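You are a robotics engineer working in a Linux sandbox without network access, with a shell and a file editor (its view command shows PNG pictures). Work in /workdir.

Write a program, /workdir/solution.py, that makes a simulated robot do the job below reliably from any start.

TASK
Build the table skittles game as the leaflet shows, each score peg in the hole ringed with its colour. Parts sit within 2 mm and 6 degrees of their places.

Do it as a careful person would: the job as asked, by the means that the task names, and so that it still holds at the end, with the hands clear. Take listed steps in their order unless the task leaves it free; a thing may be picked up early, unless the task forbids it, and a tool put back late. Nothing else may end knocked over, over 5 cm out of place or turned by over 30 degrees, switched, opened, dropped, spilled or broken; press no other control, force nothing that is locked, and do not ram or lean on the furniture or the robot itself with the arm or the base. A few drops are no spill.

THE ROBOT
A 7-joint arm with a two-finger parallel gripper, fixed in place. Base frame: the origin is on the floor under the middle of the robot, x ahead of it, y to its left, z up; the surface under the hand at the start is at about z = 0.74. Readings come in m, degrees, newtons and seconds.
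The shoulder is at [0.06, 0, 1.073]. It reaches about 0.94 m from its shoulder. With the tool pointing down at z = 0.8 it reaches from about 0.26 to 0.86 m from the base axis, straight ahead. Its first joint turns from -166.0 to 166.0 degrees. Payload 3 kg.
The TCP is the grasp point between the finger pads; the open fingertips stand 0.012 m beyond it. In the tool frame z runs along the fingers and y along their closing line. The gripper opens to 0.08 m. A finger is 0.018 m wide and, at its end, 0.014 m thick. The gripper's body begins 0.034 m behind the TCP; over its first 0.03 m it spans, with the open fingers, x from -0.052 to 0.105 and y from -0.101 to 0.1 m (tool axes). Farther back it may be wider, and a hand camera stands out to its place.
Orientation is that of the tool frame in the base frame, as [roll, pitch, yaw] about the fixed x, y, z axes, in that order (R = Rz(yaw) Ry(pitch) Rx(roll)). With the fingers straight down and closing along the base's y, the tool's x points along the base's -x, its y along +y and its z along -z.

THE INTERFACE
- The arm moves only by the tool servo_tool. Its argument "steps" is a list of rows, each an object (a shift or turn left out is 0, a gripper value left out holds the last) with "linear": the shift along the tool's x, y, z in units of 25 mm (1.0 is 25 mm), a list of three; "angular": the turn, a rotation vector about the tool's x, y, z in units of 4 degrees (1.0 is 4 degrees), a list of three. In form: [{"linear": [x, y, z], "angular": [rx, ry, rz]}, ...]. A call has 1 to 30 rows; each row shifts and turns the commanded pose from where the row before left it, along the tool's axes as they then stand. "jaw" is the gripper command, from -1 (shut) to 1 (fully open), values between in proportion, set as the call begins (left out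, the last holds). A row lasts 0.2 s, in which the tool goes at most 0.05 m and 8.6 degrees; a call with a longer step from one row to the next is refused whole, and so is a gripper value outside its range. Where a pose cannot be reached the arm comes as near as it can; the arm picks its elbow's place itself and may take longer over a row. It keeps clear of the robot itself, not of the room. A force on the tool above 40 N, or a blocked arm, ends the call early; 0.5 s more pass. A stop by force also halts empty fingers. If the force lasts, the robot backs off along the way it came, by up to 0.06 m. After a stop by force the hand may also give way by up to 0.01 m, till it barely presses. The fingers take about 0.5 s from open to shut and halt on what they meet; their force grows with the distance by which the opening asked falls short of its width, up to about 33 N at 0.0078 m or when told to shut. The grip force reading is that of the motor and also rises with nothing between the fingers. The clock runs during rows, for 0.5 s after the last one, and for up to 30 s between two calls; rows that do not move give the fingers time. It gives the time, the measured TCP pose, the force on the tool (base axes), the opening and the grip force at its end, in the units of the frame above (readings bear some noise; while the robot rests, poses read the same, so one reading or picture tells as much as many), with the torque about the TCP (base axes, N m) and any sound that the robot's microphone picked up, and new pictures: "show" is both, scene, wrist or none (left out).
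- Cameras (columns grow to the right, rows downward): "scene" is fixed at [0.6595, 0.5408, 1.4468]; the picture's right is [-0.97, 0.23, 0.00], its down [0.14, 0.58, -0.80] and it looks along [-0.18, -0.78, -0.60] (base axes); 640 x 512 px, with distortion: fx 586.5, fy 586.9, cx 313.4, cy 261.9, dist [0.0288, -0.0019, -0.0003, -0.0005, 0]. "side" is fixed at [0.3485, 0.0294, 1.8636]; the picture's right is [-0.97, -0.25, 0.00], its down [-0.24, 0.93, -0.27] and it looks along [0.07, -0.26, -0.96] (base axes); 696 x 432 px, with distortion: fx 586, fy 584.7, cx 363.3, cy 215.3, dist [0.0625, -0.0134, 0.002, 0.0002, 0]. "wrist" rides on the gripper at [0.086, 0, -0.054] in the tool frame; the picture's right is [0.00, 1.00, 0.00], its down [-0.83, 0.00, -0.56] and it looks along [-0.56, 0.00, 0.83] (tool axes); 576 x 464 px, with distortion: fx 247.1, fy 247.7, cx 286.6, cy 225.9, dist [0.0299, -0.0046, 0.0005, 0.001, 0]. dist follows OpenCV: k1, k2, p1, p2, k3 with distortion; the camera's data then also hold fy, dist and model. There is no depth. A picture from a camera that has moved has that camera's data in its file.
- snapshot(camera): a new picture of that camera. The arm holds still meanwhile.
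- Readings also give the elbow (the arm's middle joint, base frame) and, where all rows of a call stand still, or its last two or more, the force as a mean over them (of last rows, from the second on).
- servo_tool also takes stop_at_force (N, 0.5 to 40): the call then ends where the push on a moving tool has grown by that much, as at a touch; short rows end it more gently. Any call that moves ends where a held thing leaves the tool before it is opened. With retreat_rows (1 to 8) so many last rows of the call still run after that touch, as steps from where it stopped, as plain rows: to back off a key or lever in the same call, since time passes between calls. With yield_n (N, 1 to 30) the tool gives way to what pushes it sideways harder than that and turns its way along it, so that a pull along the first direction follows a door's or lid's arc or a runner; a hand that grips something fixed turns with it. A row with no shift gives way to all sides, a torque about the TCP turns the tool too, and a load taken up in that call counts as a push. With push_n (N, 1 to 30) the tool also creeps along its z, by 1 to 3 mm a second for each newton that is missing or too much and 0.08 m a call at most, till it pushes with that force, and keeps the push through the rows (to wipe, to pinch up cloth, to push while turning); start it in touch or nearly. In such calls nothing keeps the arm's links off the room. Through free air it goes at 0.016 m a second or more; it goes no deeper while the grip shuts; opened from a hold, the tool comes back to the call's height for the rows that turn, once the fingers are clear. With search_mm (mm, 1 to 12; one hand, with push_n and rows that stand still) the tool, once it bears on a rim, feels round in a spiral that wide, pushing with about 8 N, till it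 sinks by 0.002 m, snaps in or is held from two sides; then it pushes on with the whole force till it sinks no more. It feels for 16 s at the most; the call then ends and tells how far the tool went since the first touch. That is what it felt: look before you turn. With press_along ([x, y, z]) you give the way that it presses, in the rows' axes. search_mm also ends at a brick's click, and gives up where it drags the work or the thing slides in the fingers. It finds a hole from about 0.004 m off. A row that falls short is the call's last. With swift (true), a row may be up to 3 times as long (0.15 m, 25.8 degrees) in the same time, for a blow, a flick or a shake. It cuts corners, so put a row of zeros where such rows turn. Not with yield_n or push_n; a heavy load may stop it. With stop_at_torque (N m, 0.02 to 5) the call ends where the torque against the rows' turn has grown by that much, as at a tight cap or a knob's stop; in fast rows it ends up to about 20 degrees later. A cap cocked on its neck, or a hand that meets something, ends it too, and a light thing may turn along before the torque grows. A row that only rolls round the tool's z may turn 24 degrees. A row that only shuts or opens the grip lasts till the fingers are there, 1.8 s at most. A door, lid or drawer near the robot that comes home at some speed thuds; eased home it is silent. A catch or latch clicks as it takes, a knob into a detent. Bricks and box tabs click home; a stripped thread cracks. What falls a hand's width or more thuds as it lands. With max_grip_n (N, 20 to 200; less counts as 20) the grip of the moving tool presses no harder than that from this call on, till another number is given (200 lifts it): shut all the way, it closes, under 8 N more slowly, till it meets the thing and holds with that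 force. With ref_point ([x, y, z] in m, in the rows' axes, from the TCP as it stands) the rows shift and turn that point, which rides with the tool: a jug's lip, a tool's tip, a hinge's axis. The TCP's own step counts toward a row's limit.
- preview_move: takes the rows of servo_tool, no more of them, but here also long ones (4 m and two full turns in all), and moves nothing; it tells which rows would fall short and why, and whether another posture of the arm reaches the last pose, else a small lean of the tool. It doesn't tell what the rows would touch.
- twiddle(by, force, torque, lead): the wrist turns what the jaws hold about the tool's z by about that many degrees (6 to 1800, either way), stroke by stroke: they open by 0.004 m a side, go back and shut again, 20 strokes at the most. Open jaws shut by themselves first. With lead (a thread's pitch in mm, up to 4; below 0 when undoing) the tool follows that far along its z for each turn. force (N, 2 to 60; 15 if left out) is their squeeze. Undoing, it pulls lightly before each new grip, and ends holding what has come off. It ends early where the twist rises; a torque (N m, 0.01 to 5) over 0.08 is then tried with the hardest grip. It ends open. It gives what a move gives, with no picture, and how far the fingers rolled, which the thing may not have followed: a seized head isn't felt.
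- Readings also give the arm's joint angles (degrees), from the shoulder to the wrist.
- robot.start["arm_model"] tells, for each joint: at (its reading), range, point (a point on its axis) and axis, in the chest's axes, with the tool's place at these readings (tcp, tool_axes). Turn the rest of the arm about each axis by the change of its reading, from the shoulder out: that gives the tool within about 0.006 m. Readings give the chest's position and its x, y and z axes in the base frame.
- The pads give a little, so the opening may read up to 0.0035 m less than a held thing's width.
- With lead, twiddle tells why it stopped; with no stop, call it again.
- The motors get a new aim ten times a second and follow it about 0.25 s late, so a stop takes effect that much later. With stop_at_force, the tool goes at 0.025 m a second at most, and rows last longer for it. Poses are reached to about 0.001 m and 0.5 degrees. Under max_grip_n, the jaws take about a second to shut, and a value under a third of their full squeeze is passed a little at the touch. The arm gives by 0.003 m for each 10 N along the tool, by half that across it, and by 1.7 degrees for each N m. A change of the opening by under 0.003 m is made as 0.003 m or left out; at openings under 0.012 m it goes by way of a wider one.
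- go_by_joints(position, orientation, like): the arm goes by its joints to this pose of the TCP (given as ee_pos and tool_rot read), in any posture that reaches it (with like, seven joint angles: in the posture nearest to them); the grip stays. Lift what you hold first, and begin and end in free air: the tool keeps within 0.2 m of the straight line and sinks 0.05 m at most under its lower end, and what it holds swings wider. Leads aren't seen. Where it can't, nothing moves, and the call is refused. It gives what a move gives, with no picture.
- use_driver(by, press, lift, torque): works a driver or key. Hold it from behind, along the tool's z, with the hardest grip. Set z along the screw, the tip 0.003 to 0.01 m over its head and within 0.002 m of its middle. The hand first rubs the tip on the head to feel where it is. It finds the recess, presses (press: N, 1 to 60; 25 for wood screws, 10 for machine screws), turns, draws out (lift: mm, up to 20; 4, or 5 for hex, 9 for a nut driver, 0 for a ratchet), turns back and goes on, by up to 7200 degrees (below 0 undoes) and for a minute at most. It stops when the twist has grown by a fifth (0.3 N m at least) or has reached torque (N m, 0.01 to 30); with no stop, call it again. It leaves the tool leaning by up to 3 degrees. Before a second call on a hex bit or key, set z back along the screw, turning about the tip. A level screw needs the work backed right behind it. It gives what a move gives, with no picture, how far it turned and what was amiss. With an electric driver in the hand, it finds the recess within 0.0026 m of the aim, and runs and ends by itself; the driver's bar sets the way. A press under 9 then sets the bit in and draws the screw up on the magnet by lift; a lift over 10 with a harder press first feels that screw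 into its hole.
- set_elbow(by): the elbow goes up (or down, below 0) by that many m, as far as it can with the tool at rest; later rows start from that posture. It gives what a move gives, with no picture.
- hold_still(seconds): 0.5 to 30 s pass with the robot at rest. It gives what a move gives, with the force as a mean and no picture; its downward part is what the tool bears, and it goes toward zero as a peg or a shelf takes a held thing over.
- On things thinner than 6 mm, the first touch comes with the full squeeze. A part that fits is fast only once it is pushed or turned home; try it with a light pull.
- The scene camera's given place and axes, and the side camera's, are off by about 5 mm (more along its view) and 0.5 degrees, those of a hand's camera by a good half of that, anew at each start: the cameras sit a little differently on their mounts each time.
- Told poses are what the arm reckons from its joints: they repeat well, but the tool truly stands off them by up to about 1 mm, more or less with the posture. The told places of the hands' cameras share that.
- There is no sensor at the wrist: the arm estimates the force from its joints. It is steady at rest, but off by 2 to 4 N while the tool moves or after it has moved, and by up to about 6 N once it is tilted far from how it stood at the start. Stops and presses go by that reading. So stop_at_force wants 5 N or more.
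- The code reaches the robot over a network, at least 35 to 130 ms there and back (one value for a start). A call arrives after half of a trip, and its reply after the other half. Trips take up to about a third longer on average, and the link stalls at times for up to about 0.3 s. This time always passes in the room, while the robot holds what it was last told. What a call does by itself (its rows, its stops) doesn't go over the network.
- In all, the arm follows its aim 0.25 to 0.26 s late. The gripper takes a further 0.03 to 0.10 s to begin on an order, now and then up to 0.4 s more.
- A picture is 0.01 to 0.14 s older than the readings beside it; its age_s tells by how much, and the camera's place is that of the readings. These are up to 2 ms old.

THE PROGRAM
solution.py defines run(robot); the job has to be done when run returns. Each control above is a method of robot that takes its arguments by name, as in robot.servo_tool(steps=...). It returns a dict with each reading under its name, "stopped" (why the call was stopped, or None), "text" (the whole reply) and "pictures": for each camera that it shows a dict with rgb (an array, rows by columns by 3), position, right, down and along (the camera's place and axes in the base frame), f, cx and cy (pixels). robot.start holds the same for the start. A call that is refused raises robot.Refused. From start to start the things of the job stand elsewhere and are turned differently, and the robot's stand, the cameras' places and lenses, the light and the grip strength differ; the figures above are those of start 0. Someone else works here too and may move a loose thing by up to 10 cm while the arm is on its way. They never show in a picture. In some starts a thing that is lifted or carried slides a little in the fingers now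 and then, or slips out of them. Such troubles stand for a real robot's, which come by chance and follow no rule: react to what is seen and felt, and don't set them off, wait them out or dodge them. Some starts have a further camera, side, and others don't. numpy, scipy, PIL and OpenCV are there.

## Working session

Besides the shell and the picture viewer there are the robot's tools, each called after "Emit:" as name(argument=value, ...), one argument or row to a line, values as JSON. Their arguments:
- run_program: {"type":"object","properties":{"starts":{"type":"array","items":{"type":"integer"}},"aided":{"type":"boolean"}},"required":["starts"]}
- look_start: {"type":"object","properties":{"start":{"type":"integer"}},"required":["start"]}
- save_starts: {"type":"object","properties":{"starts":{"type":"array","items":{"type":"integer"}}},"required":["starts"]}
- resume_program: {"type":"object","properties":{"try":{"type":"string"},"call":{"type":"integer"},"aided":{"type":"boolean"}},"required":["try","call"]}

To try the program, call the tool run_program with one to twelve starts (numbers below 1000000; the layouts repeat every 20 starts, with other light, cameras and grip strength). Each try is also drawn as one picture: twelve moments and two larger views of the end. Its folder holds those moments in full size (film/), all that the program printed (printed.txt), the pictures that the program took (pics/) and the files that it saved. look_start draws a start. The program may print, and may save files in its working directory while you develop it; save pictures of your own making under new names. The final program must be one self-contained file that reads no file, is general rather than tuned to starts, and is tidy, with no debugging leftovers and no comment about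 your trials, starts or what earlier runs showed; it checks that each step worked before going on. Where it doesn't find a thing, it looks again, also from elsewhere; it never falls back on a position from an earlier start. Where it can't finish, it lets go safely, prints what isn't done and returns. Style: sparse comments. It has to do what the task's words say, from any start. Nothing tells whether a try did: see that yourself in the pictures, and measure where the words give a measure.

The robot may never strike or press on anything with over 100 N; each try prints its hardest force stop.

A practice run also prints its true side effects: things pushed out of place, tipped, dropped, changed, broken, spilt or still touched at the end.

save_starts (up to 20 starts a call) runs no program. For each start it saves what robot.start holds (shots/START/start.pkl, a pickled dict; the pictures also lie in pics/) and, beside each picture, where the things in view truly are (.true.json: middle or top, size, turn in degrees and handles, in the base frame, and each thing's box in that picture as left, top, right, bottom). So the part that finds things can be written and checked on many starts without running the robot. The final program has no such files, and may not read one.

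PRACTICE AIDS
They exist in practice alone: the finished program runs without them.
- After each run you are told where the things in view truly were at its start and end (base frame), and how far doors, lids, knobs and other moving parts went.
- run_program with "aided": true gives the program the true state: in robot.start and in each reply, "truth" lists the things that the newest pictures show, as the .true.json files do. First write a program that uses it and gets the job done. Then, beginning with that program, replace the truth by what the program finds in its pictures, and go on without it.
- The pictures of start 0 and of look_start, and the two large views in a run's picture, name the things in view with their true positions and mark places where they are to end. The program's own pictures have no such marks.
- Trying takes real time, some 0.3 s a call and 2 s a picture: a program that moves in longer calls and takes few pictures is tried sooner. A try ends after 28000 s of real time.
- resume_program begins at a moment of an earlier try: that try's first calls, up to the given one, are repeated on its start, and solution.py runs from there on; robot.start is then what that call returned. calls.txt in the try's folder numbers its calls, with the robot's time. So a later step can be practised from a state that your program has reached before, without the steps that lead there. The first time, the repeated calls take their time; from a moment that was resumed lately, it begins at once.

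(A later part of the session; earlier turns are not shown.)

```bash
cd /workdir; cat dev/src/a_geom.py dev/src/a_zdev.py dev/src/b_shapes.py
```

```text
"""Builds the table skittles game in the order of its leaflet.

Lengths are in mm and angles in degrees. Poses are 4x4 matrices in the bench frame, which has its
origin on the table top under the middle of the board as first seen, x along the board, z up.
"""
import itertools
from collections import Counter, namedtuple

import cv2
import numpy as np
from numpy.linalg import inv, norm
from scipy import ndimage
from scipy.spatial import cKDTree
from scipy.spatial.transform import Rotation

X, Y, Z = np.eye(3)


class Trouble(Exception):
    """A step did not go as planned."""


# ---------------------------------------------------------------- geometry

def unit(v):
    v = np.asarray(v, float)
    return v / np.maximum(norm(v, axis=-1, keepdims=True), 1e-12)


def pose(place, axes=np.eye(3)):
    T = np.eye(4)
    T[:3, :3], T[:3, 3] = axes, place
    return T


def shift(x=0.0, y=0.0, z=0.0):
    return pose((x, y, z))


def motion(v):
    """The pose given by a shift and a rotation vector."""
    return pose(v[:3], cv2.Rodrigues(np.radians(np.asarray(v[3:6], float)))[0])


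def spin(axis, angle):
    return motion(np.r_[0, 0, 0, np.asarray(axis, float) * angle])


def twist(T):
    """The inverse of motion."""
    return np.r_[T[:3, 3], Rotation.from_matrix(T[:3, :3]).as_rotvec(degrees=True)]


def apply(T, points):
    return np.asarray(points, float) @ T[:3, :3].T + T[:3, 3]


def angle(a, b):
    return np.degrees(np.arccos(np.clip(unit(a) @ unit(b), -1, 1)))


def heading(v):
    return np.degrees(np.arctan2(v[1], v[0]))


def bearing(degrees):
    return np.array([np.cos(np.radians(degrees)), np.sin(np.radians(degrees)), 0])


def wrap(degrees, period=360):
    return (degrees + period / 2) % period - period / 2


def frame_of(place, z, y):
    """The pose with this z axis and its y axis as near to y as can be."""
    z = unit(z)
    x = unit(np.cross(y, z))
    return pose(place, np.c_[x, np.cross(z, x), z])


def swing(a, b):
    """The shortest turn that takes direction a to direction b."""
    axis = np.cross(a, b)
    if norm(axis) < 1e-9:
        axis = np.cross(a, X if abs(unit(a)[0]) < 0.9 else Y)
    return spin(unit(axis), angle(a, b))


def about(point, T):
    """The turn T made about this point."""
    return pose(point) @ T @ pose(-np.asarray(point))


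def blend(A, B, share):
    T = A @ motion(twist(inv(A) @ B) * share)
    T[:3, 3] = A[:3, 3] + (B[:3, 3] - A[:3, 3]) * share
    return T


def corners(low, high):
    return np.array(list(itertools.product(*zip(low, high))), float)


def box_distance(points, low, high):
    """Signed distance of points from a box."""
    d = np.maximum(np.subtract(low, points), np.subtract(points, high))
    return norm(np.maximum(d, 0), axis=-1) + np.minimum(d.max(-1), 0)


def box_skin(low, high, step):
    ticks = [np.linspace(a, b, int(np.ceil((b - a) / step)) + 1) for a, b in zip(low, high)]
    grid = np.stack(np.meshgrid(*ticks, indexing="ij"), -1).reshape(-1, 3)
    return grid[box_distance(grid, low, high) > -1e-6]


def box_edges(low, high, step):
    skin = box_skin(low, high, step)
    return skin[(np.isclose(skin, low) | np.isclose(skin, high)).sum(1) > 1]


def ramp(value, low, high):
    return np.clip((value - low) / (high - low), 0, 1)

import pickle, zlib  # DEV
np.set_printoptions(suppress=True, precision=2, linewidth=200)  # DEV
NOTE, LOG, STATES = [], [], []  # DEV
def log_view(arm, job=[None]):  # DEV
    p = arm.reply["pictures"]["wrist"]; key = zlib.crc32(np.ascontiguousarray(p["rgb"]).tobytes())  # DEV
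    if not LOG or LOG[-1]["key"] != key:  # DEV
        import sys  # DEV
        j = arm.job  # DEV
        LOG.append(dict(key=key, call=arm.calls, who=[sys._getframe(k).f_code.co_name for k in (2, 3)], meta={k: v for k, v in p.items() if k != "rgb"}, reached=arm.reached, frame=arm.frame, mount=arm.mount, width=arm.width, lighting=arm.lighting, board=j.bench.board, leaflet=j.bench.leaflet, hold=j.hold, held=j.bench.parts.index(j.held) if j.held in j.bench.parts else None, parts=[(q.name, q.pose, q.seat) for q in j.bench.parts]))  # DEV
def dump_state(job):  # DEV
    a, b = job.arm, job.bench  # DEV
    STATES.append(dict(call=a.calls, frame=a.frame, mount=a.mount, lighting=a.lighting, aim=a.aim, board=b.board, leaflet=b.leaflet, seats=[tuple(s) for s in b.seats], parts=[(q.name, q.pose, q.seat) for q in b.parts]))  # DEV
    pickle.dump(dict(log=LOG, states=STATES, start={k: v for k, v in job.robot.start.items() if k != "pictures"}), open("log.pkl", "wb"))  # DEV

# ---------------------------------------------------------------- shapes

class Shape:
    """A rigid shape. Its contour is a set of points, each with the direction across the edge."""

    def unhidden(self, points, eye):
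        steps = np.r_[1.5, 2.5, np.arange(4, 60, 2.5)]
        rays = points[:, None] + unit(eye - points)[:, None] * steps[:, None]
        return self.depth(rays).max(1) < 0.15

    def outline(self, eye):
        """The edges seen from eye: points, directions across them, and which are silhouette."""
        points, across, rim = self.edges(eye)
        keep = self.unhidden(points, eye)
        return points[keep], across[keep], rim[keep]


def facing_edges(points, first, second, eye):
    """For edges between two faces: which are seen, the direction across, which are silhouette."""
    sight = unit(eye - points)
    a, b = (first * sight).sum(1), (second * sight).sum(1)
    across = unit(np.cross(np.cross(first, second), sight))
    across *= np.where((across * (first + second)).sum(1) < 0, -1, 1)[:, None]
    return (a > 0) | (b > 0), across, (a > 0) != (b > 0)


class Turned(Shape):
    """A shape turned on a lathe about z; the profile lists (radius, height) from the foot up."""
    round = True
    symmetries = [spin(Z, t) for t in range(0, 360, 15)]

    def __init__(self, profile, bands=()):
        self.profile = p = np.array(profile, float)
        self.height, self.radius = p[-1, 1], p[:, 0].max()
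        self.middle = np.array([0, 0, self.height / 2])
        side = unit(np.c_[np.diff(p[:, 1]), -np.diff(p[:, 0])])
        flank = []
        for a, b, n in zip(p, p[1:], side):
            count = max(1, round(norm(b - a) / 2))
            flank += [np.r_[a + (b - a) * (i + 0.5) / count, n] for i in range(count)]
        self.flank = np.array(flank)
        normals = np.vstack([[0, -1], side, [0, 1]])
        rings = []
        for (r, z), a, b in zip(p, normals, normals[1:]):
            if a[0] * b[1] - a[1] * b[0] > 0.02 and r > 1:
                for t in np.linspace(0, 360, int(r * 3) + 4, endpoint=False):
                    e = bearing(t)
                    rings.append([e * r + Z * z, e * a[0] + Z * a[1], e * b[0] + Z * b[1],
                                  X * (z in bands)])
        self.rings = np.array(rings).transpose(1, 0, 2)
        spokes = np.array([bearing(t) for t in range(0, 360, 30)])
        rows = np.vstack([self.flank[::2, :2], p])
        self.skin = np.vstack([spokes * r + Z * z for r, z in rows])
        self.hulls = [np.vstack([spokes * r + Z * z for r, z in p[i:i + 2]])
                      for i in range(len(p) - 1)]

    def depth(self, points):
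        z = points[..., 2]
        r = np.interp(z, self.profile[:, 1], self.profile[:, 0])
        inside = r - np.hypot(points[..., 0], points[..., 1])
        return np.minimum(inside, np.minimum(z, self.height - z))

    def edges(self, eye):
        r, z, out, up = self.flank.T
        cos = (r * out + up * (z - eye[2])) / np.maximum(out * np.hypot(*eye[:2]), 1e-9)
        seen = np.tile(abs(cos) < 1, 2)
        t = np.arccos(np.clip(cos, -1, 1))
        t = np.arctan2(eye[1], eye[0]) + np.r_[t, -t]
        r, z, out, up = np.tile(self.flank.T, 2)
        points = np.c_[r * np.cos(t), r * np.sin(t), z][seen]
        normals = np.c_[out * np.cos(t), out * np.sin(t), up][seen]
        ring, first, second, painted = self.rings
        shown, across, rim = facing_edges(ring, first, second, eye)
        keep = rim | (shown & (painted[:, 0] > 0))
        return (np.vstack([points, ring[keep]]), np.vstack([normals, across[keep]]),
                np.r_[np.ones(len(points), bool), rim[keep]])


class Block(Shape):
    """A box standing on z = 0, with bevelled edges and with boxes cut out of it."""
    round = False

    def __init__(self, size, step, bevel=0.0, cuts=()):
        self.size = np.array(size, float)
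        self.low, self.high = self.size * [-0.5, -0.5, 0], self.size * [0.5, 0.5, 1]
        self.height, self.middle = size[2], np.array([0, 0, size[2] / 2])
        self.cuts, self.bevel = cuts, 0
        self.symmetries = [np.eye(4)] + [about(self.middle, spin(a, 180)) for a in (X, Y, Z) if not cuts]
        self.skin = box_skin(self.low, self.high, 4.5)
        self.hulls = [corners(self.low, self.high)]
        found = []
        planes = [sorted({v[k] for box in [(self.low, self.high), *cuts] for v in box})
                  for k in range(3)]
        for k, (i, j) in enumerate([(1, 2), (0, 2), (0, 1)]):
            count = max(4, round(self.size[k] / step))
            for a, b in itertools.product(planes[i], planes[j]):
                line = np.zeros((count, 3))
                line[:, i], line[:, j] = a, b
                line[:, k] = np.linspace(self.low[k] + 1.5, self.high[k] - 1.5, count)
                outward = [(np.eye(3)[i] * s, np.eye(3)[j] * t) for s in (1, -1) for t in (1, -1)]
                solid = np.array([self.depth(line - 0.1 * (u + v)) > 0 for u, v in outward])
                for n in np.flatnonzero(solid.sum(0) == 1):
                    found.append([line[n], *outward[solid[:, n].argmax()]])
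        points, first, second = np.array(found).transpose(1, 0, 2)
        if bevel:
            slant = unit(first + second)
            points = np.vstack([points - bevel * second, points - bevel * first])
            first, second = np.vstack([first, second]), np.vstack([slant, slant])
        self.creases, self.bevel = (points, first, second), bevel

    def depth(self, points):
        def into(low, high, bevel=0):
            d = np.minimum(points - low, high - points)
            x, y, z = d[..., 0], d[..., 1], d[..., 2]
            inside = np.minimum(np.minimum(x, y), z)
            if bevel:
                corner = np.minimum(np.minimum(x + y, y + z), x + z)
                inside = np.minimum(inside, (corner - bevel) / 2 ** 0.5)
            return inside
        inside = into(self.low, self.high, self.bevel)
        for low, high in self.cuts:
            inside = np.minimum(inside, -into(np.array(low), np.array(high)))
        return inside

    def edges(self, eye):
        shown, across, rim = facing_edges(*self.creases, eye)
        keep = rim if self.bevel else shown
        return self.creases[0][keep], across[keep], rim[keep]


MAT_TOP, BOARD_TOP = 9.0, 27.0
TABLE = (-560, -225, -30), (600, 260, 0)
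MAT = (-400, -185, 0), (400, 125, MAT_TOP)
SIDE_BOARDS = [((455, 135, 0), (650, 500, 18)), ((-650, 135, 0), (-455, 500, 18))]
HOLDER = (175, 45, 0), (345, 75, 23)
RACK = [((x - 7, -163, 0), (x + 7, -11, 20)) for x in (-320, -220)]
CLOTH = (525, -130, 0), (620, 135, 25)
LEAFLET = (-210, 0, 0), (210, 25, 305)
LEAFLET_LEAN = spin(X, -29)
SOCKETS = [(105 * a, 80 * b) for a, b in ((-1, 1), (1, 1), (-1, -1), (1, -1))]
RINGED = [(-78, 56), (-78, -56)]
TOP_HOLE = (-66, 0)
SPOTS = [(25 + 27 * (i + j), 27 * (i - j)) for i in (-1, 0, 1) for j in (-1, 0, 1)]


class Board(Shape):
    """The marks on the board's face; across each, the picture grows brighter."""
    middle = np.array([0, 0, BOARD_TOP])
    low, high = np.array([-124, -99, MAT_TOP]), np.array([124, 99, BOARD_TOP])
    hulls = [corners(low, high)]
    skin = box_skin(low, high, 6)

    def __init__(self):
        discs = [(TOP_HOLE, 4.25, 14)] + [(spot, 8.65, 15) for spot in SPOTS]
        for x, y in RINGED:
            discs += [((x, y), 8.5, 24)] + [((x + 13 * i, y), 3.2, 10) for i in (1, 2, 3)]
        marks = [(np.r_[c, BOARD_TOP] + bearing(t) * r, bearing(t))
                 for c, r, n in discs for t in np.linspace(0, 360, n, endpoint=False)]
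        marks += [(np.r_[c, BOARD_TOP] + bearing(t) * 11.2 + bearing(t + 90) * s, bearing(t))
                  for c in SOCKETS for t in (0, 90, 180, 270) for s in np.linspace(-9, 9, 7)]
        self.points, self.across = np.array(marks).transpose(1, 0, 2)

    def outline(self, eye):
        tangent = np.cross(Z, self.across)
        across = unit(np.cross(tangent, eye - self.points))
        return self.points, across, np.zeros(len(across), bool)


def skittle(height):
    return Turned([(7.5, 0), (8, 0.6), (8, 4), (10, 0.33 * height), (5.2, 0.67 * height),
                   (7.5, 0.81 * height), (7.5, height - 3.8), (4, height)])


PEG = Turned([(2.2, 0), (3, 1), (3, 9.99), (5, 10), (6, 11), (6, 49), (4, 51)])
TOP = Turned([(0.6, 0), (4, 3.7), (4, 11.5), (17, 18.7), (17, 22.5), (5, 27.5), (5, 50.9), (3.6, 52.3)],
             bands=(22.5,))
POST = Block((22, 22, 48), 2.5, cuts=[((5, -4.2, 10), (12, 4.2, 49)), ((-4.2, 5, 10), (4.2, 12, 49))])
BOARD = Board()

# Each kind of part: how many, its shape, its material, and the tilts at which it can rest.
Kind = namedtuple("Kind", "count shape tint rests")
KINDS = {
    "long rail": Kind(2, Block((199, 8, 28), 3.5, bevel=0.8), "rail", (0, 90)),
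    "short rail": Kind(2, Block((149, 8, 28), 3.5, bevel=0.8), "rail", (0, 90)),
    "post": Kind(4, POST, "post", (0, 90)),
    "king": Kind(1, skittle(73.5), "king", (0, 93.2)),
    "skittle": Kind(8, skittle(62), "ivory", (0, 93.8)),
    "blue peg": Kind(1, PEG, "blue", (0, 90)),
    "red peg": Kind(1, PEG, "red", (0, 90)),
    "top": Kind(1, TOP, "beech", (0, 49, 113)),
}

Seat = namedtuple("Seat", "name pose depth")


def list_seats(pegs):
    """Where each part belongs on the board and how deep it goes in, in the order of the leaflet."""
    return [
        *(Seat("post", shift(*s, 17) @ spin(Z, t), 10) for s, t in zip(SOCKETS, (-90, 180, 0, 90))),
        *(Seat("long rail", shift(0, y, BOARD_TOP), 38) for y in (80, -80)),
        *(Seat("short rail", shift(x, 0, BOARD_TOP) @ spin(Z, 90), 38) for x in (-105, 105)),
        Seat("king", shift(*SPOTS[4], 24), 3),
        *(Seat("skittle", shift(*s, 24), 3) for s in sorted(SPOTS[:4] + SPOTS[5:])),
        *(Seat(name, shift(*hole, 17), 10) for name, hole in zip(pegs, RINGED)),
        Seat("top", shift(*TOP_HOLE, 16), 11)]


def over(points, low, high):
    return ((points[..., :2] > low[:2]) & (points[..., :2] < high[:2])).all(-1)


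def ground(points, board):
    """The height of what things rest on at these places."""
    on_board = over(apply(inv(board), points), BOARD.low, BOARD.high)
    return np.where(on_board, BOARD_TOP, over(points, *MAT) * MAT_TOP)


def resting(shape, x, y, level, turn):
    """The pose of a shape turned so, with its middle over x, y and its lowest point at level."""
    T = turn @ pose(-shape.middle)
    return shift(x, y, level - apply(T, shape.skin)[:, 2].min()) @ T


def hand_boxes(width):
    """The hand as boxes in the tool frame: six for the fingers, then body, camera and wrist."""
    w = width / 2
    finger = [((-9.2, w, -7.5), (9.2, w + 14.3, 11.5)), ((-10, w + 3, -15), (10, w + 21, -5)),
              ((-10.7, w + 9, -34), (10.7, w + 26.5, -13))]
    mirrored = [((a[0], -b[1], a[2]), (b[0], -a[1], b[2])) for a, b in finger]
    return np.array(finger + mirrored + [
        ((-19, -102, -110), (19, 102, -34)), ((-53, -16, -81), (-19, 16, -44)),
        ((80, -14, -82), (98, 14, -49)), ((19, -14, -98), (108, 14, -62)),
        ((-45, -45, -260), (45, 45, -105))], float)
```

```bash
cd /workdir; cat dev/src/e_arm.py dev/src/z_run.py
```

```text
# ---------------------------------------------------------------- the arm

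DOWN = np.diag([-1.0, 1, -1, 1])


def hand_pose(place, yaw, lean=(0, 0, 0)):
    """The tool pointing down with its camera looking along the heading yaw, then leant over."""
    return motion(np.r_[place, lean]) @ spin(Z, yaw) @ DOWN


def lean_and_yaw(T):
    lean = swing(-Z, T[:3, 2])
    return twist(lean)[3:], heading(-(inv(lean) @ T)[:3, 0])


class Chain:
    """The arm's kinematics in the base frame, for many postures at once."""

    def __init__(self, start):
        model = start["arm_model"]
        chest = pose(np.array(start["chest position"]) * 1000, np.array(start["chest axes"]).T)
        self.zero = np.array(model["at"])
        self.low, self.high = np.array(model["range"], float).T + [[5, 5, 5, 23, 5, 6, 14], [-5] * 6 + [-14]]
        self.points = apply(chest, np.array(model["point"]) * 1000)
        self.axes = unit(np.array(model["axis"]) @ chest[:3, :3].T)
        self.tool = chest @ pose(np.array(model["tcp"]) * 1000, np.array(model["tool_axes"]).T)
        self.cross = np.array([np.cross(np.eye(3), a) for a in self.axes])
        self.shoulder = self.points[0]

    def forward(self, q):
        """Tool axes, tool place, and each joint's axis and point."""
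        R, p = np.tile(np.eye(3), (len(q), 1, 1)), np.zeros((len(q), 3))
        axes, points = [], []
        for t, a, o, K in zip(np.radians(q - self.zero).T, self.axes, self.points, self.cross):
            axes.append(R @ a)
            points.append(R @ o + p)
            t = t[:, None, None]
            R = R @ (np.eye(3) + np.sin(t) * K + (1 - np.cos(t)) * (K @ K))
            p = points[-1] - R @ o
        return R @ self.tool[:3, :3], R @ self.tool[:3, 3] + p, np.stack(axes, 1), np.stack(points, 1)

    def natural(self, T):
        turn = heading(T[:3, 3] - 200 * T[:3, 2] - self.shoulder)
        middle = (self.low[6] + self.high[6]) / 2
        return np.array([turn, 25, 0, 110, 0, 45, middle + wrap(turn - lean_and_yaw(T)[1] - middle)])

    def solve(self, poses):
        """Postures for these poses with the elbow up, and whether they reach them."""
        q = np.array([self.natural(T) for T in poses])
        for i in range(24):
            q = np.clip(q, self.low, self.high)
            R, p, axes, points = self.forward(q)
            error = np.c_[(poses[:, :3, 3] - p) / 400,
                          Rotation.from_matrix(poses[:, :3, :3] @ R.transpose(0, 2, 1)).as_rotvec()]
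            J = np.concatenate([np.cross(axes, p[:, None] - points) / 400, axes], 2)
            J[:, 2] = 0
            solver = J @ inv(J.transpose(0, 2, 1) @ J + np.eye(6) * 2e-4)
            dq = np.degrees(solver @ error[..., None])[..., 0]
            q = q + dq / np.maximum(abs(dq).max(1, keepdims=True) / 20, 1)
        return q, (norm(error[:, :3], axis=1) < 1 / 400) & (norm(error[:, 3:], axis=1) < 0.006)


class Arm:
    """Moves the tool to poses in the bench frame and takes pictures."""

    def __init__(self, robot):
        self.robot, self.chain = robot, Chain(robot.start)
        self.frame = np.eye(4)
        self.read(robot.start)
        self.aim = self.reached
        self.mount = inv(self.reached) @ told_camera(robot.start["pictures"]["wrist"])
        self.lighting = None

    def read(self, reply):
        self.reply, self.seen = reply, None
        self.calls = getattr(self, "calls", -1) + 1  # DEV
        turn = Rotation.from_euler("xyz", reply["tool_rot"], degrees=True)
        self.reached = pose(np.array(reply["ee_pos"]) * 1000, turn.as_matrix())
        self.joints = np.array(reply["joint angles"])
        self.width = reply["width"] * 1000

    @property
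    def tool(self):
        return inv(self.frame) @ self.reached

    @property
    def goal(self):
        return inv(self.frame) @ self.aim

    @property  # DEV
    def force(self):  # DEV
        return np.array(self.reply.get("mean force", self.reply["wrist_force"])) @ self.frame[:3, :3]  # DEV
  # DEV
    @property
    def shoulder(self):
        return apply(inv(self.frame), self.chain.shoulder)

    def solve(self, poses):
        return self.chain.solve(self.frame @ np.array(poses))

    def follow(self, path, opening=None, look=False, rest=1, **options):
        """Runs through the poses, one row each. Returns why the arm stopped early, if it did."""
        path = [self.frame @ T for T in path]
        path += [path[-1] if path else self.aim] * rest
        if opening is not None:
            options["jaw"] = float(np.clip(opening / 40 - 1, -1, 1))
        while path:
            leg, path = [self.aim] + path[:30], path[30:]
            steps = [twist(inv(A) @ B) for A, B in zip(leg, leg[1:])]
            rows = [{"linear": (s[:3] / 25).tolist(), "angular": (s[3:] / 4).tolist()} for s in steps]
            self.read(self.robot.servo_tool(steps=rows, show="wrist" if look and not path else "none", **options))
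            self.aim, stopped = leg[-1], self.reply["stopped"]
            if stopped: NOTE.append("[%s]" % stopped[:60] if "force" not in stopped[:60] else "")  # DEV
            if stopped or "push_n" in options:
                self.aim = self.reached
                if "row's line" in (stopped or ""):
                    way = [blend(A, B, s) for A, B in zip(leg, leg[1:]) for s in np.linspace(0, 1, 21)]
                    self.aim = min(way, key=lambda T: norm(twist(inv(T) @ self.reached)))
                return stopped
        if rest:
            # Reckoning the next rows from where the tool truly is cancels its standing error.
            self.aim = self.reached
        return None

    def line(self, A, B, step=40.0, yaw_turn=None):
        """Poses from A to B, at most step apart."""
        (lean_a, yaw_a), (lean_b, yaw_b) = lean_and_yaw(A), lean_and_yaw(B)
        turn = wrap(yaw_b - yaw_a) if yaw_turn is None else yaw_turn
        count = int(max(norm(B[:3, 3] - A[:3, 3]) / step, (abs(turn) + norm(lean_b - lean_a)) / 8)) + 1
        return [hand_pose(A[:3, 3] + (B[:3, 3] - A[:3, 3]) * s, yaw_a + turn * s,
                          lean_a + (lean_b - lean_a) * s) for s in np.arange(1, count + 1) / count]

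    def move(self, T, step=40.0, **options):
        return self.follow(self.line(self.goal, T, step), **options)

    def crossing(self, T, clear):
        """The lowest way across to above T that is clear, turning the way that the wrist allows."""
        A, B = self.goal, T.copy()
        q, now = self.solve([shift(z=max(160 - T[2, 3], 0)) @ T])[0][0], self.joints
        likely = (q[0] + q[2] - q[6]) - (now[0] + now[2] - now[6])
        turn = likely + wrap(lean_and_yaw(B)[1] - lean_and_yaw(A)[1] - likely)
        nearest = min(340, *(norm((P[:3, 3] - self.shoulder)[:2]) for P in (A, B)))
        for height in range(100, 400, 10):
            A[2, 3], B[2, 3] = max(A[2, 3], height), max(B[2, 3], height)
            path = [A] + self.line(A, B, 35, turn)
            for P in path[1:-1]:
                out = (P[:3, 3] - self.shoulder) * [1, 1, 0]
                P[:3, 3] += unit(out) * max(nearest - norm(out), 0)
            if clear(path):
                break
        return path

    def travel(self, T, clear, opening=None, look=False, above=0):
        """Goes up, across and down to T, or stays at least this far above T if above is given."""
        T = shift(z=above) @ T
        path = self.crossing(T, clear)
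        stopped = None
        if path[0][2, 3] > self.goal[2, 3] + 1:
            stopped = self.move(path[0], 25, rest=0)
        stopped = stopped or self.follow(path[1:], opening, rest=0)
        posture = self.solve([path[-1]])[0][0]
        if not stopped and abs(self.joints - posture).max() > 22:
            self.take_posture(posture)
        if above:
            T = next((P for P in (shift(z=h) @ T for h in range(0, 300, 5)) if clear([P])), path[-1])
        stopped = stopped or self.move(T, 30, look=look, rest=2)
        if not stopped and not self.near(T):
            NOTE.append("RESYNC%s" % twist(inv(T) @ self.tool).round(1))  # DEV
            stopped = self.move(T, 10, look=look, rest=2)
        if stopped or not self.near(T):
            print("   TRAVEL", stopped, twist(inv(T) @ self.tool), self.joints, posture)  # DEV
            raise Trouble(stopped or "the arm did not get where it was sent")

    def take_posture(self, joints):
        """Brings the elbow back up; it wanders as the tool is moved about."""
        turn = Rotation.from_matrix(self.aim[:3, :3]).as_euler("xyz", degrees=True)
        before = self.joints  # DEV
        try:
            self.read(self.robot.go_by_joints(position=(self.aim[:3, 3] / 1000).tolist(),
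                                              orientation=turn.tolist(), like=joints.tolist()))
        except self.robot.Refused:
            print("   REFUSED")  # DEV
            self.read(self.robot.set_elbow(by=0.2))
        if abs(before - joints).max() > 70: print("   posture", before.round(), joints.round(), self.joints.round())  # DEV

    def near(self, T):
        miss = twist(inv(T) @ self.tool)
        return norm(miss[:3]) < 2.5 and norm(miss[3:]) < 1.5

    def view(self):
        """The hand camera's picture from the present pose."""
        if "wrist" not in self.reply["pictures"]:
            self.follow([], look=True)
        if self.seen is None:
            log_view(self)  # DEV
            self.seen = View(self.reply["pictures"]["wrist"], self.tool @ self.mount, self.tool, self.width, self.lighting)
        return self.seen

    def sight(self, target, yaw, tilt, distance):
        """The tool pose from which the camera looks at target along this heading and tilt."""
        along = bearing(yaw) * np.sin(np.radians(tilt)) - Z * np.cos(np.radians(tilt))
        down = np.cross(along, bearing(yaw + 90))
        return frame_of(target - along * distance, along, down) @ inv(self.mount)

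    def outward(self, place):
        return heading(place - self.shoulder)



def run(robot):
    job = Job(robot)
    try:
        job.get_bearings()
        job.build()
    except (Trouble, robot.Refused) as trouble:
        print(f"Stopped: {trouble}.")
    left = [job.bench.seats[k].name for k in job.open_seats()]
    print("Not in place: " + ", ".join(left) if left else "The game is built." if job.bench.seats else "Nothing is built.")
    print("-" * 1100, "time", job.arm.reply["time"], left)  # DEV
```

```bash
cd /workdir; cat dev/src/f_plan.py
```

```text
# ---------------------------------------------------------------- planning

# A grip is the tool's pose in the part's frame. A stance is where the tool takes or leaves a part.
Grip = namedtuple("Grip", "pose width pitch cost")
Stance = namedtuple("Stance", "cost part_pose tool opening")
Move = namedtuple("Move", "cost part grip start targets seat")


def hand_gap(points, opening):
    """How far points, given in the tool frame, are from the hand."""
    boxes = hand_boxes(opening)
    x, y, z = abs(points[:, 0]), abs(points[:, 1]), points[:, 2]
    groups = ((x < 21) & (y < opening / 2 + 37) & (z > -44) & (z < 22), boxes[:6]), \
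             ((x < 118) & (y < 112) & (z < -24), boxes[6:])
    return min(box_distance(points[near, None], b[:, 0], b[:, 1]).min(initial=10) for near, b in groups)


def hand_points(opening):
    return np.vstack([box_edges(low, high, 30) for low, high in hand_boxes(opening)])


def hand_corners(opening):
    return np.vstack([corners(*box) for box in hand_boxes(opening)])


def is_aloft(points):
    return (points[..., 2] - over(points, *MAT) * MAT_TOP).min(-1) > 0.6


def with_shadow(points):
    """The points and what lies below them, which a hand coming straight down cannot reach."""
    points = np.vstack([points] + [points[k::2] - Z * d for k, d in enumerate((9, 20))])
    return points[points[:, 2] > 0]


def list_grips(name):
    """The ways to hold a kind of part. At pitch 0 the hand is straight above it as it stands."""
    shape = KINDS[name].shape
    pitches = (0, 12, 25, 35, 45, 55, 65, 78, 90, 112, 135)
    # Each way gives a point, the closing line, the width, the approach at pitch 0, the side to
    # which the hand tips, how far the pads may sit toward that side, and a cost.
    if name.endswith("rail"):
        along = [(0, 0), (25, 1.5), (shape.high[0] - 35, 2), (shape.high[0] - 16, 2.5)]
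        ways = [((x, 0, z), Y, 8, -Z, X, [0], cost + abs(z - 21) / 7) for x, cost in along for z in (21, 15)]
        ways += [((x, y, 14), Z, 28, -Y, X, [0], cost + y / 2) for x, cost in along for y in (8.7, 10.5, 11.8, 13)]
    elif name == "post":
        ways = [((0, 0, z), np.cross(side, Z), 22, -Z, side, (0, 3, 5.5), abs(z - 36) / 8)
                for z in (36, 44, 26) for side in (X, Y, -X, -Y)]
    else:
        head = 0.905 * shape.height - 1.9
        places = {TOP: [(45, 10, 0), (50, 10, 1.5), (41, 10, 1.5), (20.6, 34, 5)],
                  PEG: [(46, 12, 0), (52.5, 12, 1), (32, 12, 3)]}
        places = places.get(shape, [(head, 15, 0), (0.33 * shape.height, 20, 4)])
        ways = [((0, 0, z), X, width, -Z, Y, (0, 3, 5.5, 8, 9.5), cost) for z, width, cost in places]
    grips = []
    for (point, closing, width, down, side, offsets, cost), pitch in itertools.product(ways, pitches):
        approach = down * np.cos(np.radians(pitch)) - side * np.sin(np.radians(pitch))
        for offset, sign in itertools.product(offsets if pitch > 30 else [0], (1, -1)):
            G = frame_of(point + side * offset, approach, closing * sign)
            known = any(np.allclose(G, grip.pose) for grip in grips if grip.pitch == 0)
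            if not known and hand_gap(apply(inv(G), shape.skin), width + 6) > 2.4:
                grips.append(Grip(G, width, pitch, cost + offset / 3))
    return grips


GRIPS = {name: list_grips(name) for name in KINDS}


def next_rests(part):
    """Ways to set a part down, with their costs: nearer to standing, or else as it lies now."""
    if part.name.endswith("rail"):
        on_end, flat, on_edge = [spin(Y, 90)], [spin(X, 90)], [np.eye(4)]
        return [[(10, on_edge)], [(10, on_end), (22, flat)], [(22, on_edge)]][abs(part.pose[2, :3]).argmax()]
    lying = [spin(X, part.rests[1]) @ spin(Z, t) for t in ((0,) if part.shape.round else (0, 90, 180, 270))]
    if part.shape in (PEG, TOP):
        return [(22, lying)]
    return [(10 if part.tilt > 30 else 22, [np.eye(4)]), (10 if part.tilt > 130 else 28, lying)]


class Bench:
    """What stands where."""

    def __init__(self):
        self.board, self.leaflet, self.seats, self.parts = np.eye(4), None, [], []

    def leaflet_box(self):
        if self.leaflet is None:
            return shift(-50, 150) @ LEAFLET_LEAN, np.array([-300, 0, 0]), np.array([300, 150, 305])
        return self.leaflet, np.subtract(LEAFLET[0], 8), np.add(LEAFLET[1], 8)

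    def fixtures(self):
        return [(np.eye(4), *box) for box in (HOLDER, *RACK, *SIDE_BOARDS, CLOTH)] + [
            (self.board, BOARD.low, BOARD.high), self.leaflet_box()]

    def loose(self):
        return [part for part in self.parts if part.seat is None]

    def missing(self):
        """How many parts of each kind have no known place."""
        return Counter({name: kind.count for name, kind in KINDS.items()}) - Counter(p.name for p in self.parts)

    def seat_pose(self, seat):
        return self.board @ self.seats[seat].pose

    def move_board(self, T):
        self.board = T
        for part in self.parts:
            if part.seat is not None:
                part.pose = self.seat_pose(part.seat)

    def on_board(self, part):
        return over(apply(inv(self.board), part.skin), BOARD.low, BOARD.high).any()

    def air_is_clear(self, poses, held=None, hold=None):
        """Whether the hand, with what it holds, passes over all parts and by the leaflet."""
        points = hand_points(80)
        if held:
            points = np.vstack([points, apply(hold, held.shape.skin[::5])])
        points = np.vstack([apply(T, points) for T in poses])
        top = max([75] + [p.skin[:, 2].max() for p in self.parts if p is not held])
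        T, low, high = self.leaflet_box()
        return points[:, 2].min() > top + 14 and box_distance(apply(inv(T), points), low, high).min() > 8


class Planner:
    """Finds how to move one part with the others where they are. The hand comes and goes straight down and up."""

    def __init__(self, arm, bench, part):
        self.arm, self.bench, self.part = arm, bench, part
        self.boxes = [(inv(T), low, high) for T, low, high in bench.fixtures()]
        others = [p for p in bench.parts if p is not part]
        self.things = np.vstack([with_shadow(p.skin) for p in others] + [
            apply(T, box_edges(low, high, 4)) for T, low, high in bench.fixtures()])
        self.points = np.vstack([self.things, box_edges(MAT[0], np.subtract(MAT[1], Z * 1.5), 4)])
        self.nearby = self.points[norm(self.points - part.middle, axis=1) < np.ptp(part.shape.skin, axis=0).max()]
        self.tree = cKDTree(self.things)
        self.loose = np.vstack([np.zeros((0, 3))] + [with_shadow(p.skin) for p in others if p.seat is None])

    def is_covered(self, T):
        """Whether another loose part lies in or over the part at this pose."""
        return (self.part.shape.depth(apply(inv(T), self.loose)) > 1.5).any()

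    def reach_costs(self, tools, width):
        """How awkward each tool pose is for the arm; infinite if out of reach or in the table."""
        costs = np.full(len(tools), np.inf)
        lean = np.degrees(np.arccos(np.clip(-tools[:, 2, 2], -1, 1)))
        keep = np.flatnonzero((lean < 62) & (abs(tools[:, 2, 1]) < 0.37))
        points = hand_corners(width + 6) @ tools[keep, :3, :3].transpose(0, 2, 1) + tools[keep, None, :3, 3]
        keep = keep[is_aloft(points)]
        if not len(keep):
            return costs
        raised, chain = tools[keep], self.arm.chain
        raised[:, 2, 3] = np.maximum(raised[:, 2, 3] + 50, 160)
        q, reached = self.arm.solve(np.vstack([tools[keep], raised]))
        strain = (ramp(np.maximum(chain.low - q, q - chain.high), -15, 0) ** 2).sum(1) * 1.5
        strain = np.where(reached, strain, np.inf).reshape(2, -1).sum(0)
        _, _, axes, joints = chain.forward(q[:len(keep)])
        forearm = np.stack([joints[:, 5] + (joints[:, 3] - joints[:, 5]) * along + axes[:, 5] * aside
                            for along in (0, 0.25) for aside in (-70, 0, 70)], 1)
        forearm = apply(inv(self.arm.frame), forearm)
        room = np.minimum(self.tree.query(forearm, distance_upper_bound=100)[0], forearm[..., 2] - MAT_TOP)
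        room = np.minimum(room, box_distance(apply(self.boxes[-1][0], forearm), *self.boxes[-1][1:])).min(1)
        costs[keep] = np.where(room > 62, strain + 4 * ramp(-room, -90, -62) + 1.5 * (lean[keep] / 30) ** 2, np.inf)
        return costs

    def stance(self, cost, part_pose, tool, width):
        """The stance with the opening that leaves the fingers most room, or None if there is too little."""
        points = self.points[(abs(self.points[:, :2] - tool[:2, 3]) < 230).all(1)]
        points = apply(inv(tool), np.vstack([points, with_shadow(apply(part_pose, self.part.shape.skin))]))
        best = 1.5, None
        for margin in (7, 4.5, 3):
            opening = width + 2 * margin
            hand = apply(tool, hand_corners(opening))
            if margin > best[0] and opening <= 80 and is_aloft(hand):
                gaps = [box_distance(apply(T, hand), low, high).min() for T, low, high in self.boxes]
                gaps[-2] += 1
                best = max(best, (min(hand_gap(points, opening), margin, *gaps), opening), key=lambda b: b[0])
        gap, opening = best
        return opening and Stance(cost + 12 / (gap - 0.8) - 1.9, part_pose, tool, opening)

    def stances(self, options, bound):
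        """Yields the stances for (cost, part pose, tool pose, width) options while they may be under bound()."""
        costs, _, tools, widths = zip(*options)
        costs = self.reach_costs(np.array(tools), min(widths)) + costs
        for k in np.argsort(costs):
            if costs[k] >= bound():
                return
            stance = self.stance(costs[k], *options[k][1:])
            if stance and stance.cost < bound():
                yield k, stance

    def leave(self, hold, width, targets):
        """The best stance for leaving the part, held so, at one of the (cost, pose) targets."""
        options = [(cost, T @ S, T @ S @ inv(hold), width) for cost, T in targets for S in self.part.shape.symmetries]
        best = Stance(np.inf, None, None, None)
        for _, best in self.stances(options, lambda: best.cost):
            pass
        return best

    def skews(self, tool, width):
        """Tool poses near this one from which the closing fingers swing the part square, with costs and widths."""
        for yaw in (-45, -30, -15, 0, 15, 30, 45):
            turn = about(tool[:3, 3], spin(Z, yaw))
            if not (self.part.shape.depth(apply(inv(turn @ self.part.pose), self.nearby)) > 1).any():
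                for roll in (-18, -9, 0, 9, 18):
                    skewed = turn @ about(tool[:3, 3], spin(unit(np.cross(tool[:3, 1], Z)), roll)) @ tool
                    off = np.radians(np.hypot(yaw, roll))
                    yield off * 15, skewed, width / np.cos(off) + 20 * np.tan(off)

    def transfer(self, targets, pitch, askew=False):
        """The cheapest move of the part to one of the targets with a grip up to this pitch, or None."""
        part, best, ends = self.part, Move(np.inf, None, None, None, None, None), {}
        targets = [(cost, T) for cost, T in targets if not self.is_covered(T)]
        if not targets or self.is_covered(part.pose):
            return None
        ways, options = [], []
        for (n, grip), S in itertools.product(enumerate(GRIPS[part.name]), part.shape.symmetries):
            square = part.pose @ S @ grip.pose
            if grip.pitch > pitch or square[2, 2] > -0.45 or abs(square[2, 1]) > 0.22:
                continue
            for cost, tool, width in self.skews(square, grip.width) if askew else [(0, square, grip.width)]:
                tried = sum(norm(tool[:3, :3] - F[:3, :3]) < 0.6 for F in part.failed)
                ways.append(n)
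                options.append((grip.cost + cost + 8 * tried, part.pose @ S, tool, width))
        if not options:
            return None
        least = min(cost for cost, _ in targets)
        for k, start in self.stances(options, lambda: best.cost - least - 1):
            n = ways[k]
            grip = GRIPS[part.name][n]
            if n not in ends:
                ends[n] = self.leave(inv(grip.pose), grip.width, targets)
            if start.cost + ends[n].cost < best.cost:
                best = Move(start.cost + ends[n].cost, part, grip, start, targets, None)
                self.end = ends[n]  # DEV
        return best if best.part else None

    def regrip_cost(self, T):
        """How hard it is to take the part up again from the pose T and bring it nearer to standing."""
        tilt = Part(self.part.name, T).tilt
        low, high = (0, 0) if tilt < 10 else (0, 25) if tilt < 60 else (35, 45)
        options = [(grip.cost, T @ S, T @ S @ grip.pose, grip.width) for grip in GRIPS[self.part.name]
                   if low <= grip.pitch <= high for S in self.part.shape.symmetries[::1 + self.part.shape.round]]
        return next(self.stances(options, lambda: 25), (0, Stance(25, None, None, None)))[1].cost

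    def bare_spot(self):
        """A nearby place on the mat with nothing around it."""
        x, y = np.meshgrid(np.arange(-350, 351, 20), np.arange(-135, 76, 15))
        places = np.c_[x.ravel(), y.ravel(), np.full(x.size, MAT_TOP)]
        places = places[~over(apply(inv(self.bench.board), places), BOARD.low, BOARD.high)]
        room = np.minimum(self.tree.query(places)[0], 60)
        return places[np.argmax(room - norm(places - self.arm.tool[:3, 3], axis=1) / 25)]

    def free_places(self, turns):
        """Roomy places within easy reach to set the part down turned so, as (cost, pose)."""
        shape, low = self.part.shape, np.array([-600, -260])
        free = np.ones((600, 300), np.uint8)
        cells = ((self.things[self.things[:, 2] < 130, :2] - low) / 2).astype(int)
        free[tuple(np.clip(cells, 0, (599, 299)).T)] = 0
        room = ndimage.distance_transform_edt(free) * 2
        x, y = np.meshgrid(np.arange(-460, 461, 20), np.arange(-170, 131, 15))
        places = np.c_[x.ravel(), y.ravel(), np.zeros(x.size)]
        places = places[~over(apply(inv(self.bench.board), places), BOARD.low, BOARD.high)]
        effort = abs(norm((places - self.arm.shoulder)[:, :2], axis=1) - 540) / 60
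        effort += norm(places - self.part.middle, axis=1) / 250 + 3 * ramp(-places[:, 1], 110, 170)
        targets = []
        for turn in turns:
            plain = shape.round and turn[2, 2] > 0.99
            for yaw in range(0, 1 if plain else 180 if self.part.name.endswith("rail") else 360, 30):
                T = resting(shape, 0, 0, 0, spin(Z, yaw) @ turn)
                skin = apply(T, shape.skin[::7])
                cells = ((places[:, None, :2] + skin[:, :2] - low) / 2).astype(int)
                gap = room[tuple(np.clip(cells, 0, (599, 299)).transpose(2, 0, 1))].min(1)
                footing = places[:, None] + (skin + unit(skin * [1, 1, 0]) * 8)
                on_mat = over(footing, *MAT)
                costs = effort + 150 / np.maximum(gap - 8, 1) + 1.5 * ~on_mat[:, 0]
                costs[(gap < 14) | (on_mat.any(1) != on_mat.all(1)) | (footing[..., 1].min(1) < -205)] = np.inf
                for _ in range(12 if plain else 5 // len(turns) + 1):
                    k = costs.argmin()
                    if costs[k] < 30:
                        target = pose(places[k] + Z * MAT_TOP * on_mat[k, 0]) @ T
                        targets.append((costs[k] + self.regrip_cost(target), target))
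                    costs[norm(places - places[k], axis=1) < 70] = np.inf
        return targets


def best_move(arm, bench, parts, seat):
    """The cheapest move of one of these parts, to the seat if it fits there or else to a free place."""
    ways = []
    for part in parts:
        planner = Planner(arm, bench, part)
        ways += [(extra + 30 * askew, planner, turns, None, 180, askew)
                 for extra, turns in next_rests(part) for askew in (False, True)]
        if part.name == seat.name:
            steep = 8 if part.shape in (PEG, TOP) else 25
            ways += [(extra, planner, None, seat, pitch, False) for extra, pitch in ((0, 0), (4, 25), (steep, 90))]
        if part.shape is PEG and part.tilt > 30:
            # A peg cannot stand on the mat, but it can in the top's hole while it is taken anew.
            ways.append((10, planner, None, Seat(part.name, shift(*TOP_HOLE, 17), 10), 90, False))
    best, least = None, np.inf
    for extra, planner, turns, goal, pitch, askew in sorted(ways, key=lambda way: way[0]):
        if extra >= least:
            break
        targets = [(0, bench.board @ goal.pose)] if goal else planner.free_places(turns)
        move = planner.transfer(targets, pitch, askew)
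        if move and extra + move.cost < least:
            best, least = move._replace(seat=goal), extra + move.cost
            best_move.end = planner.end  # DEV
    return best
```

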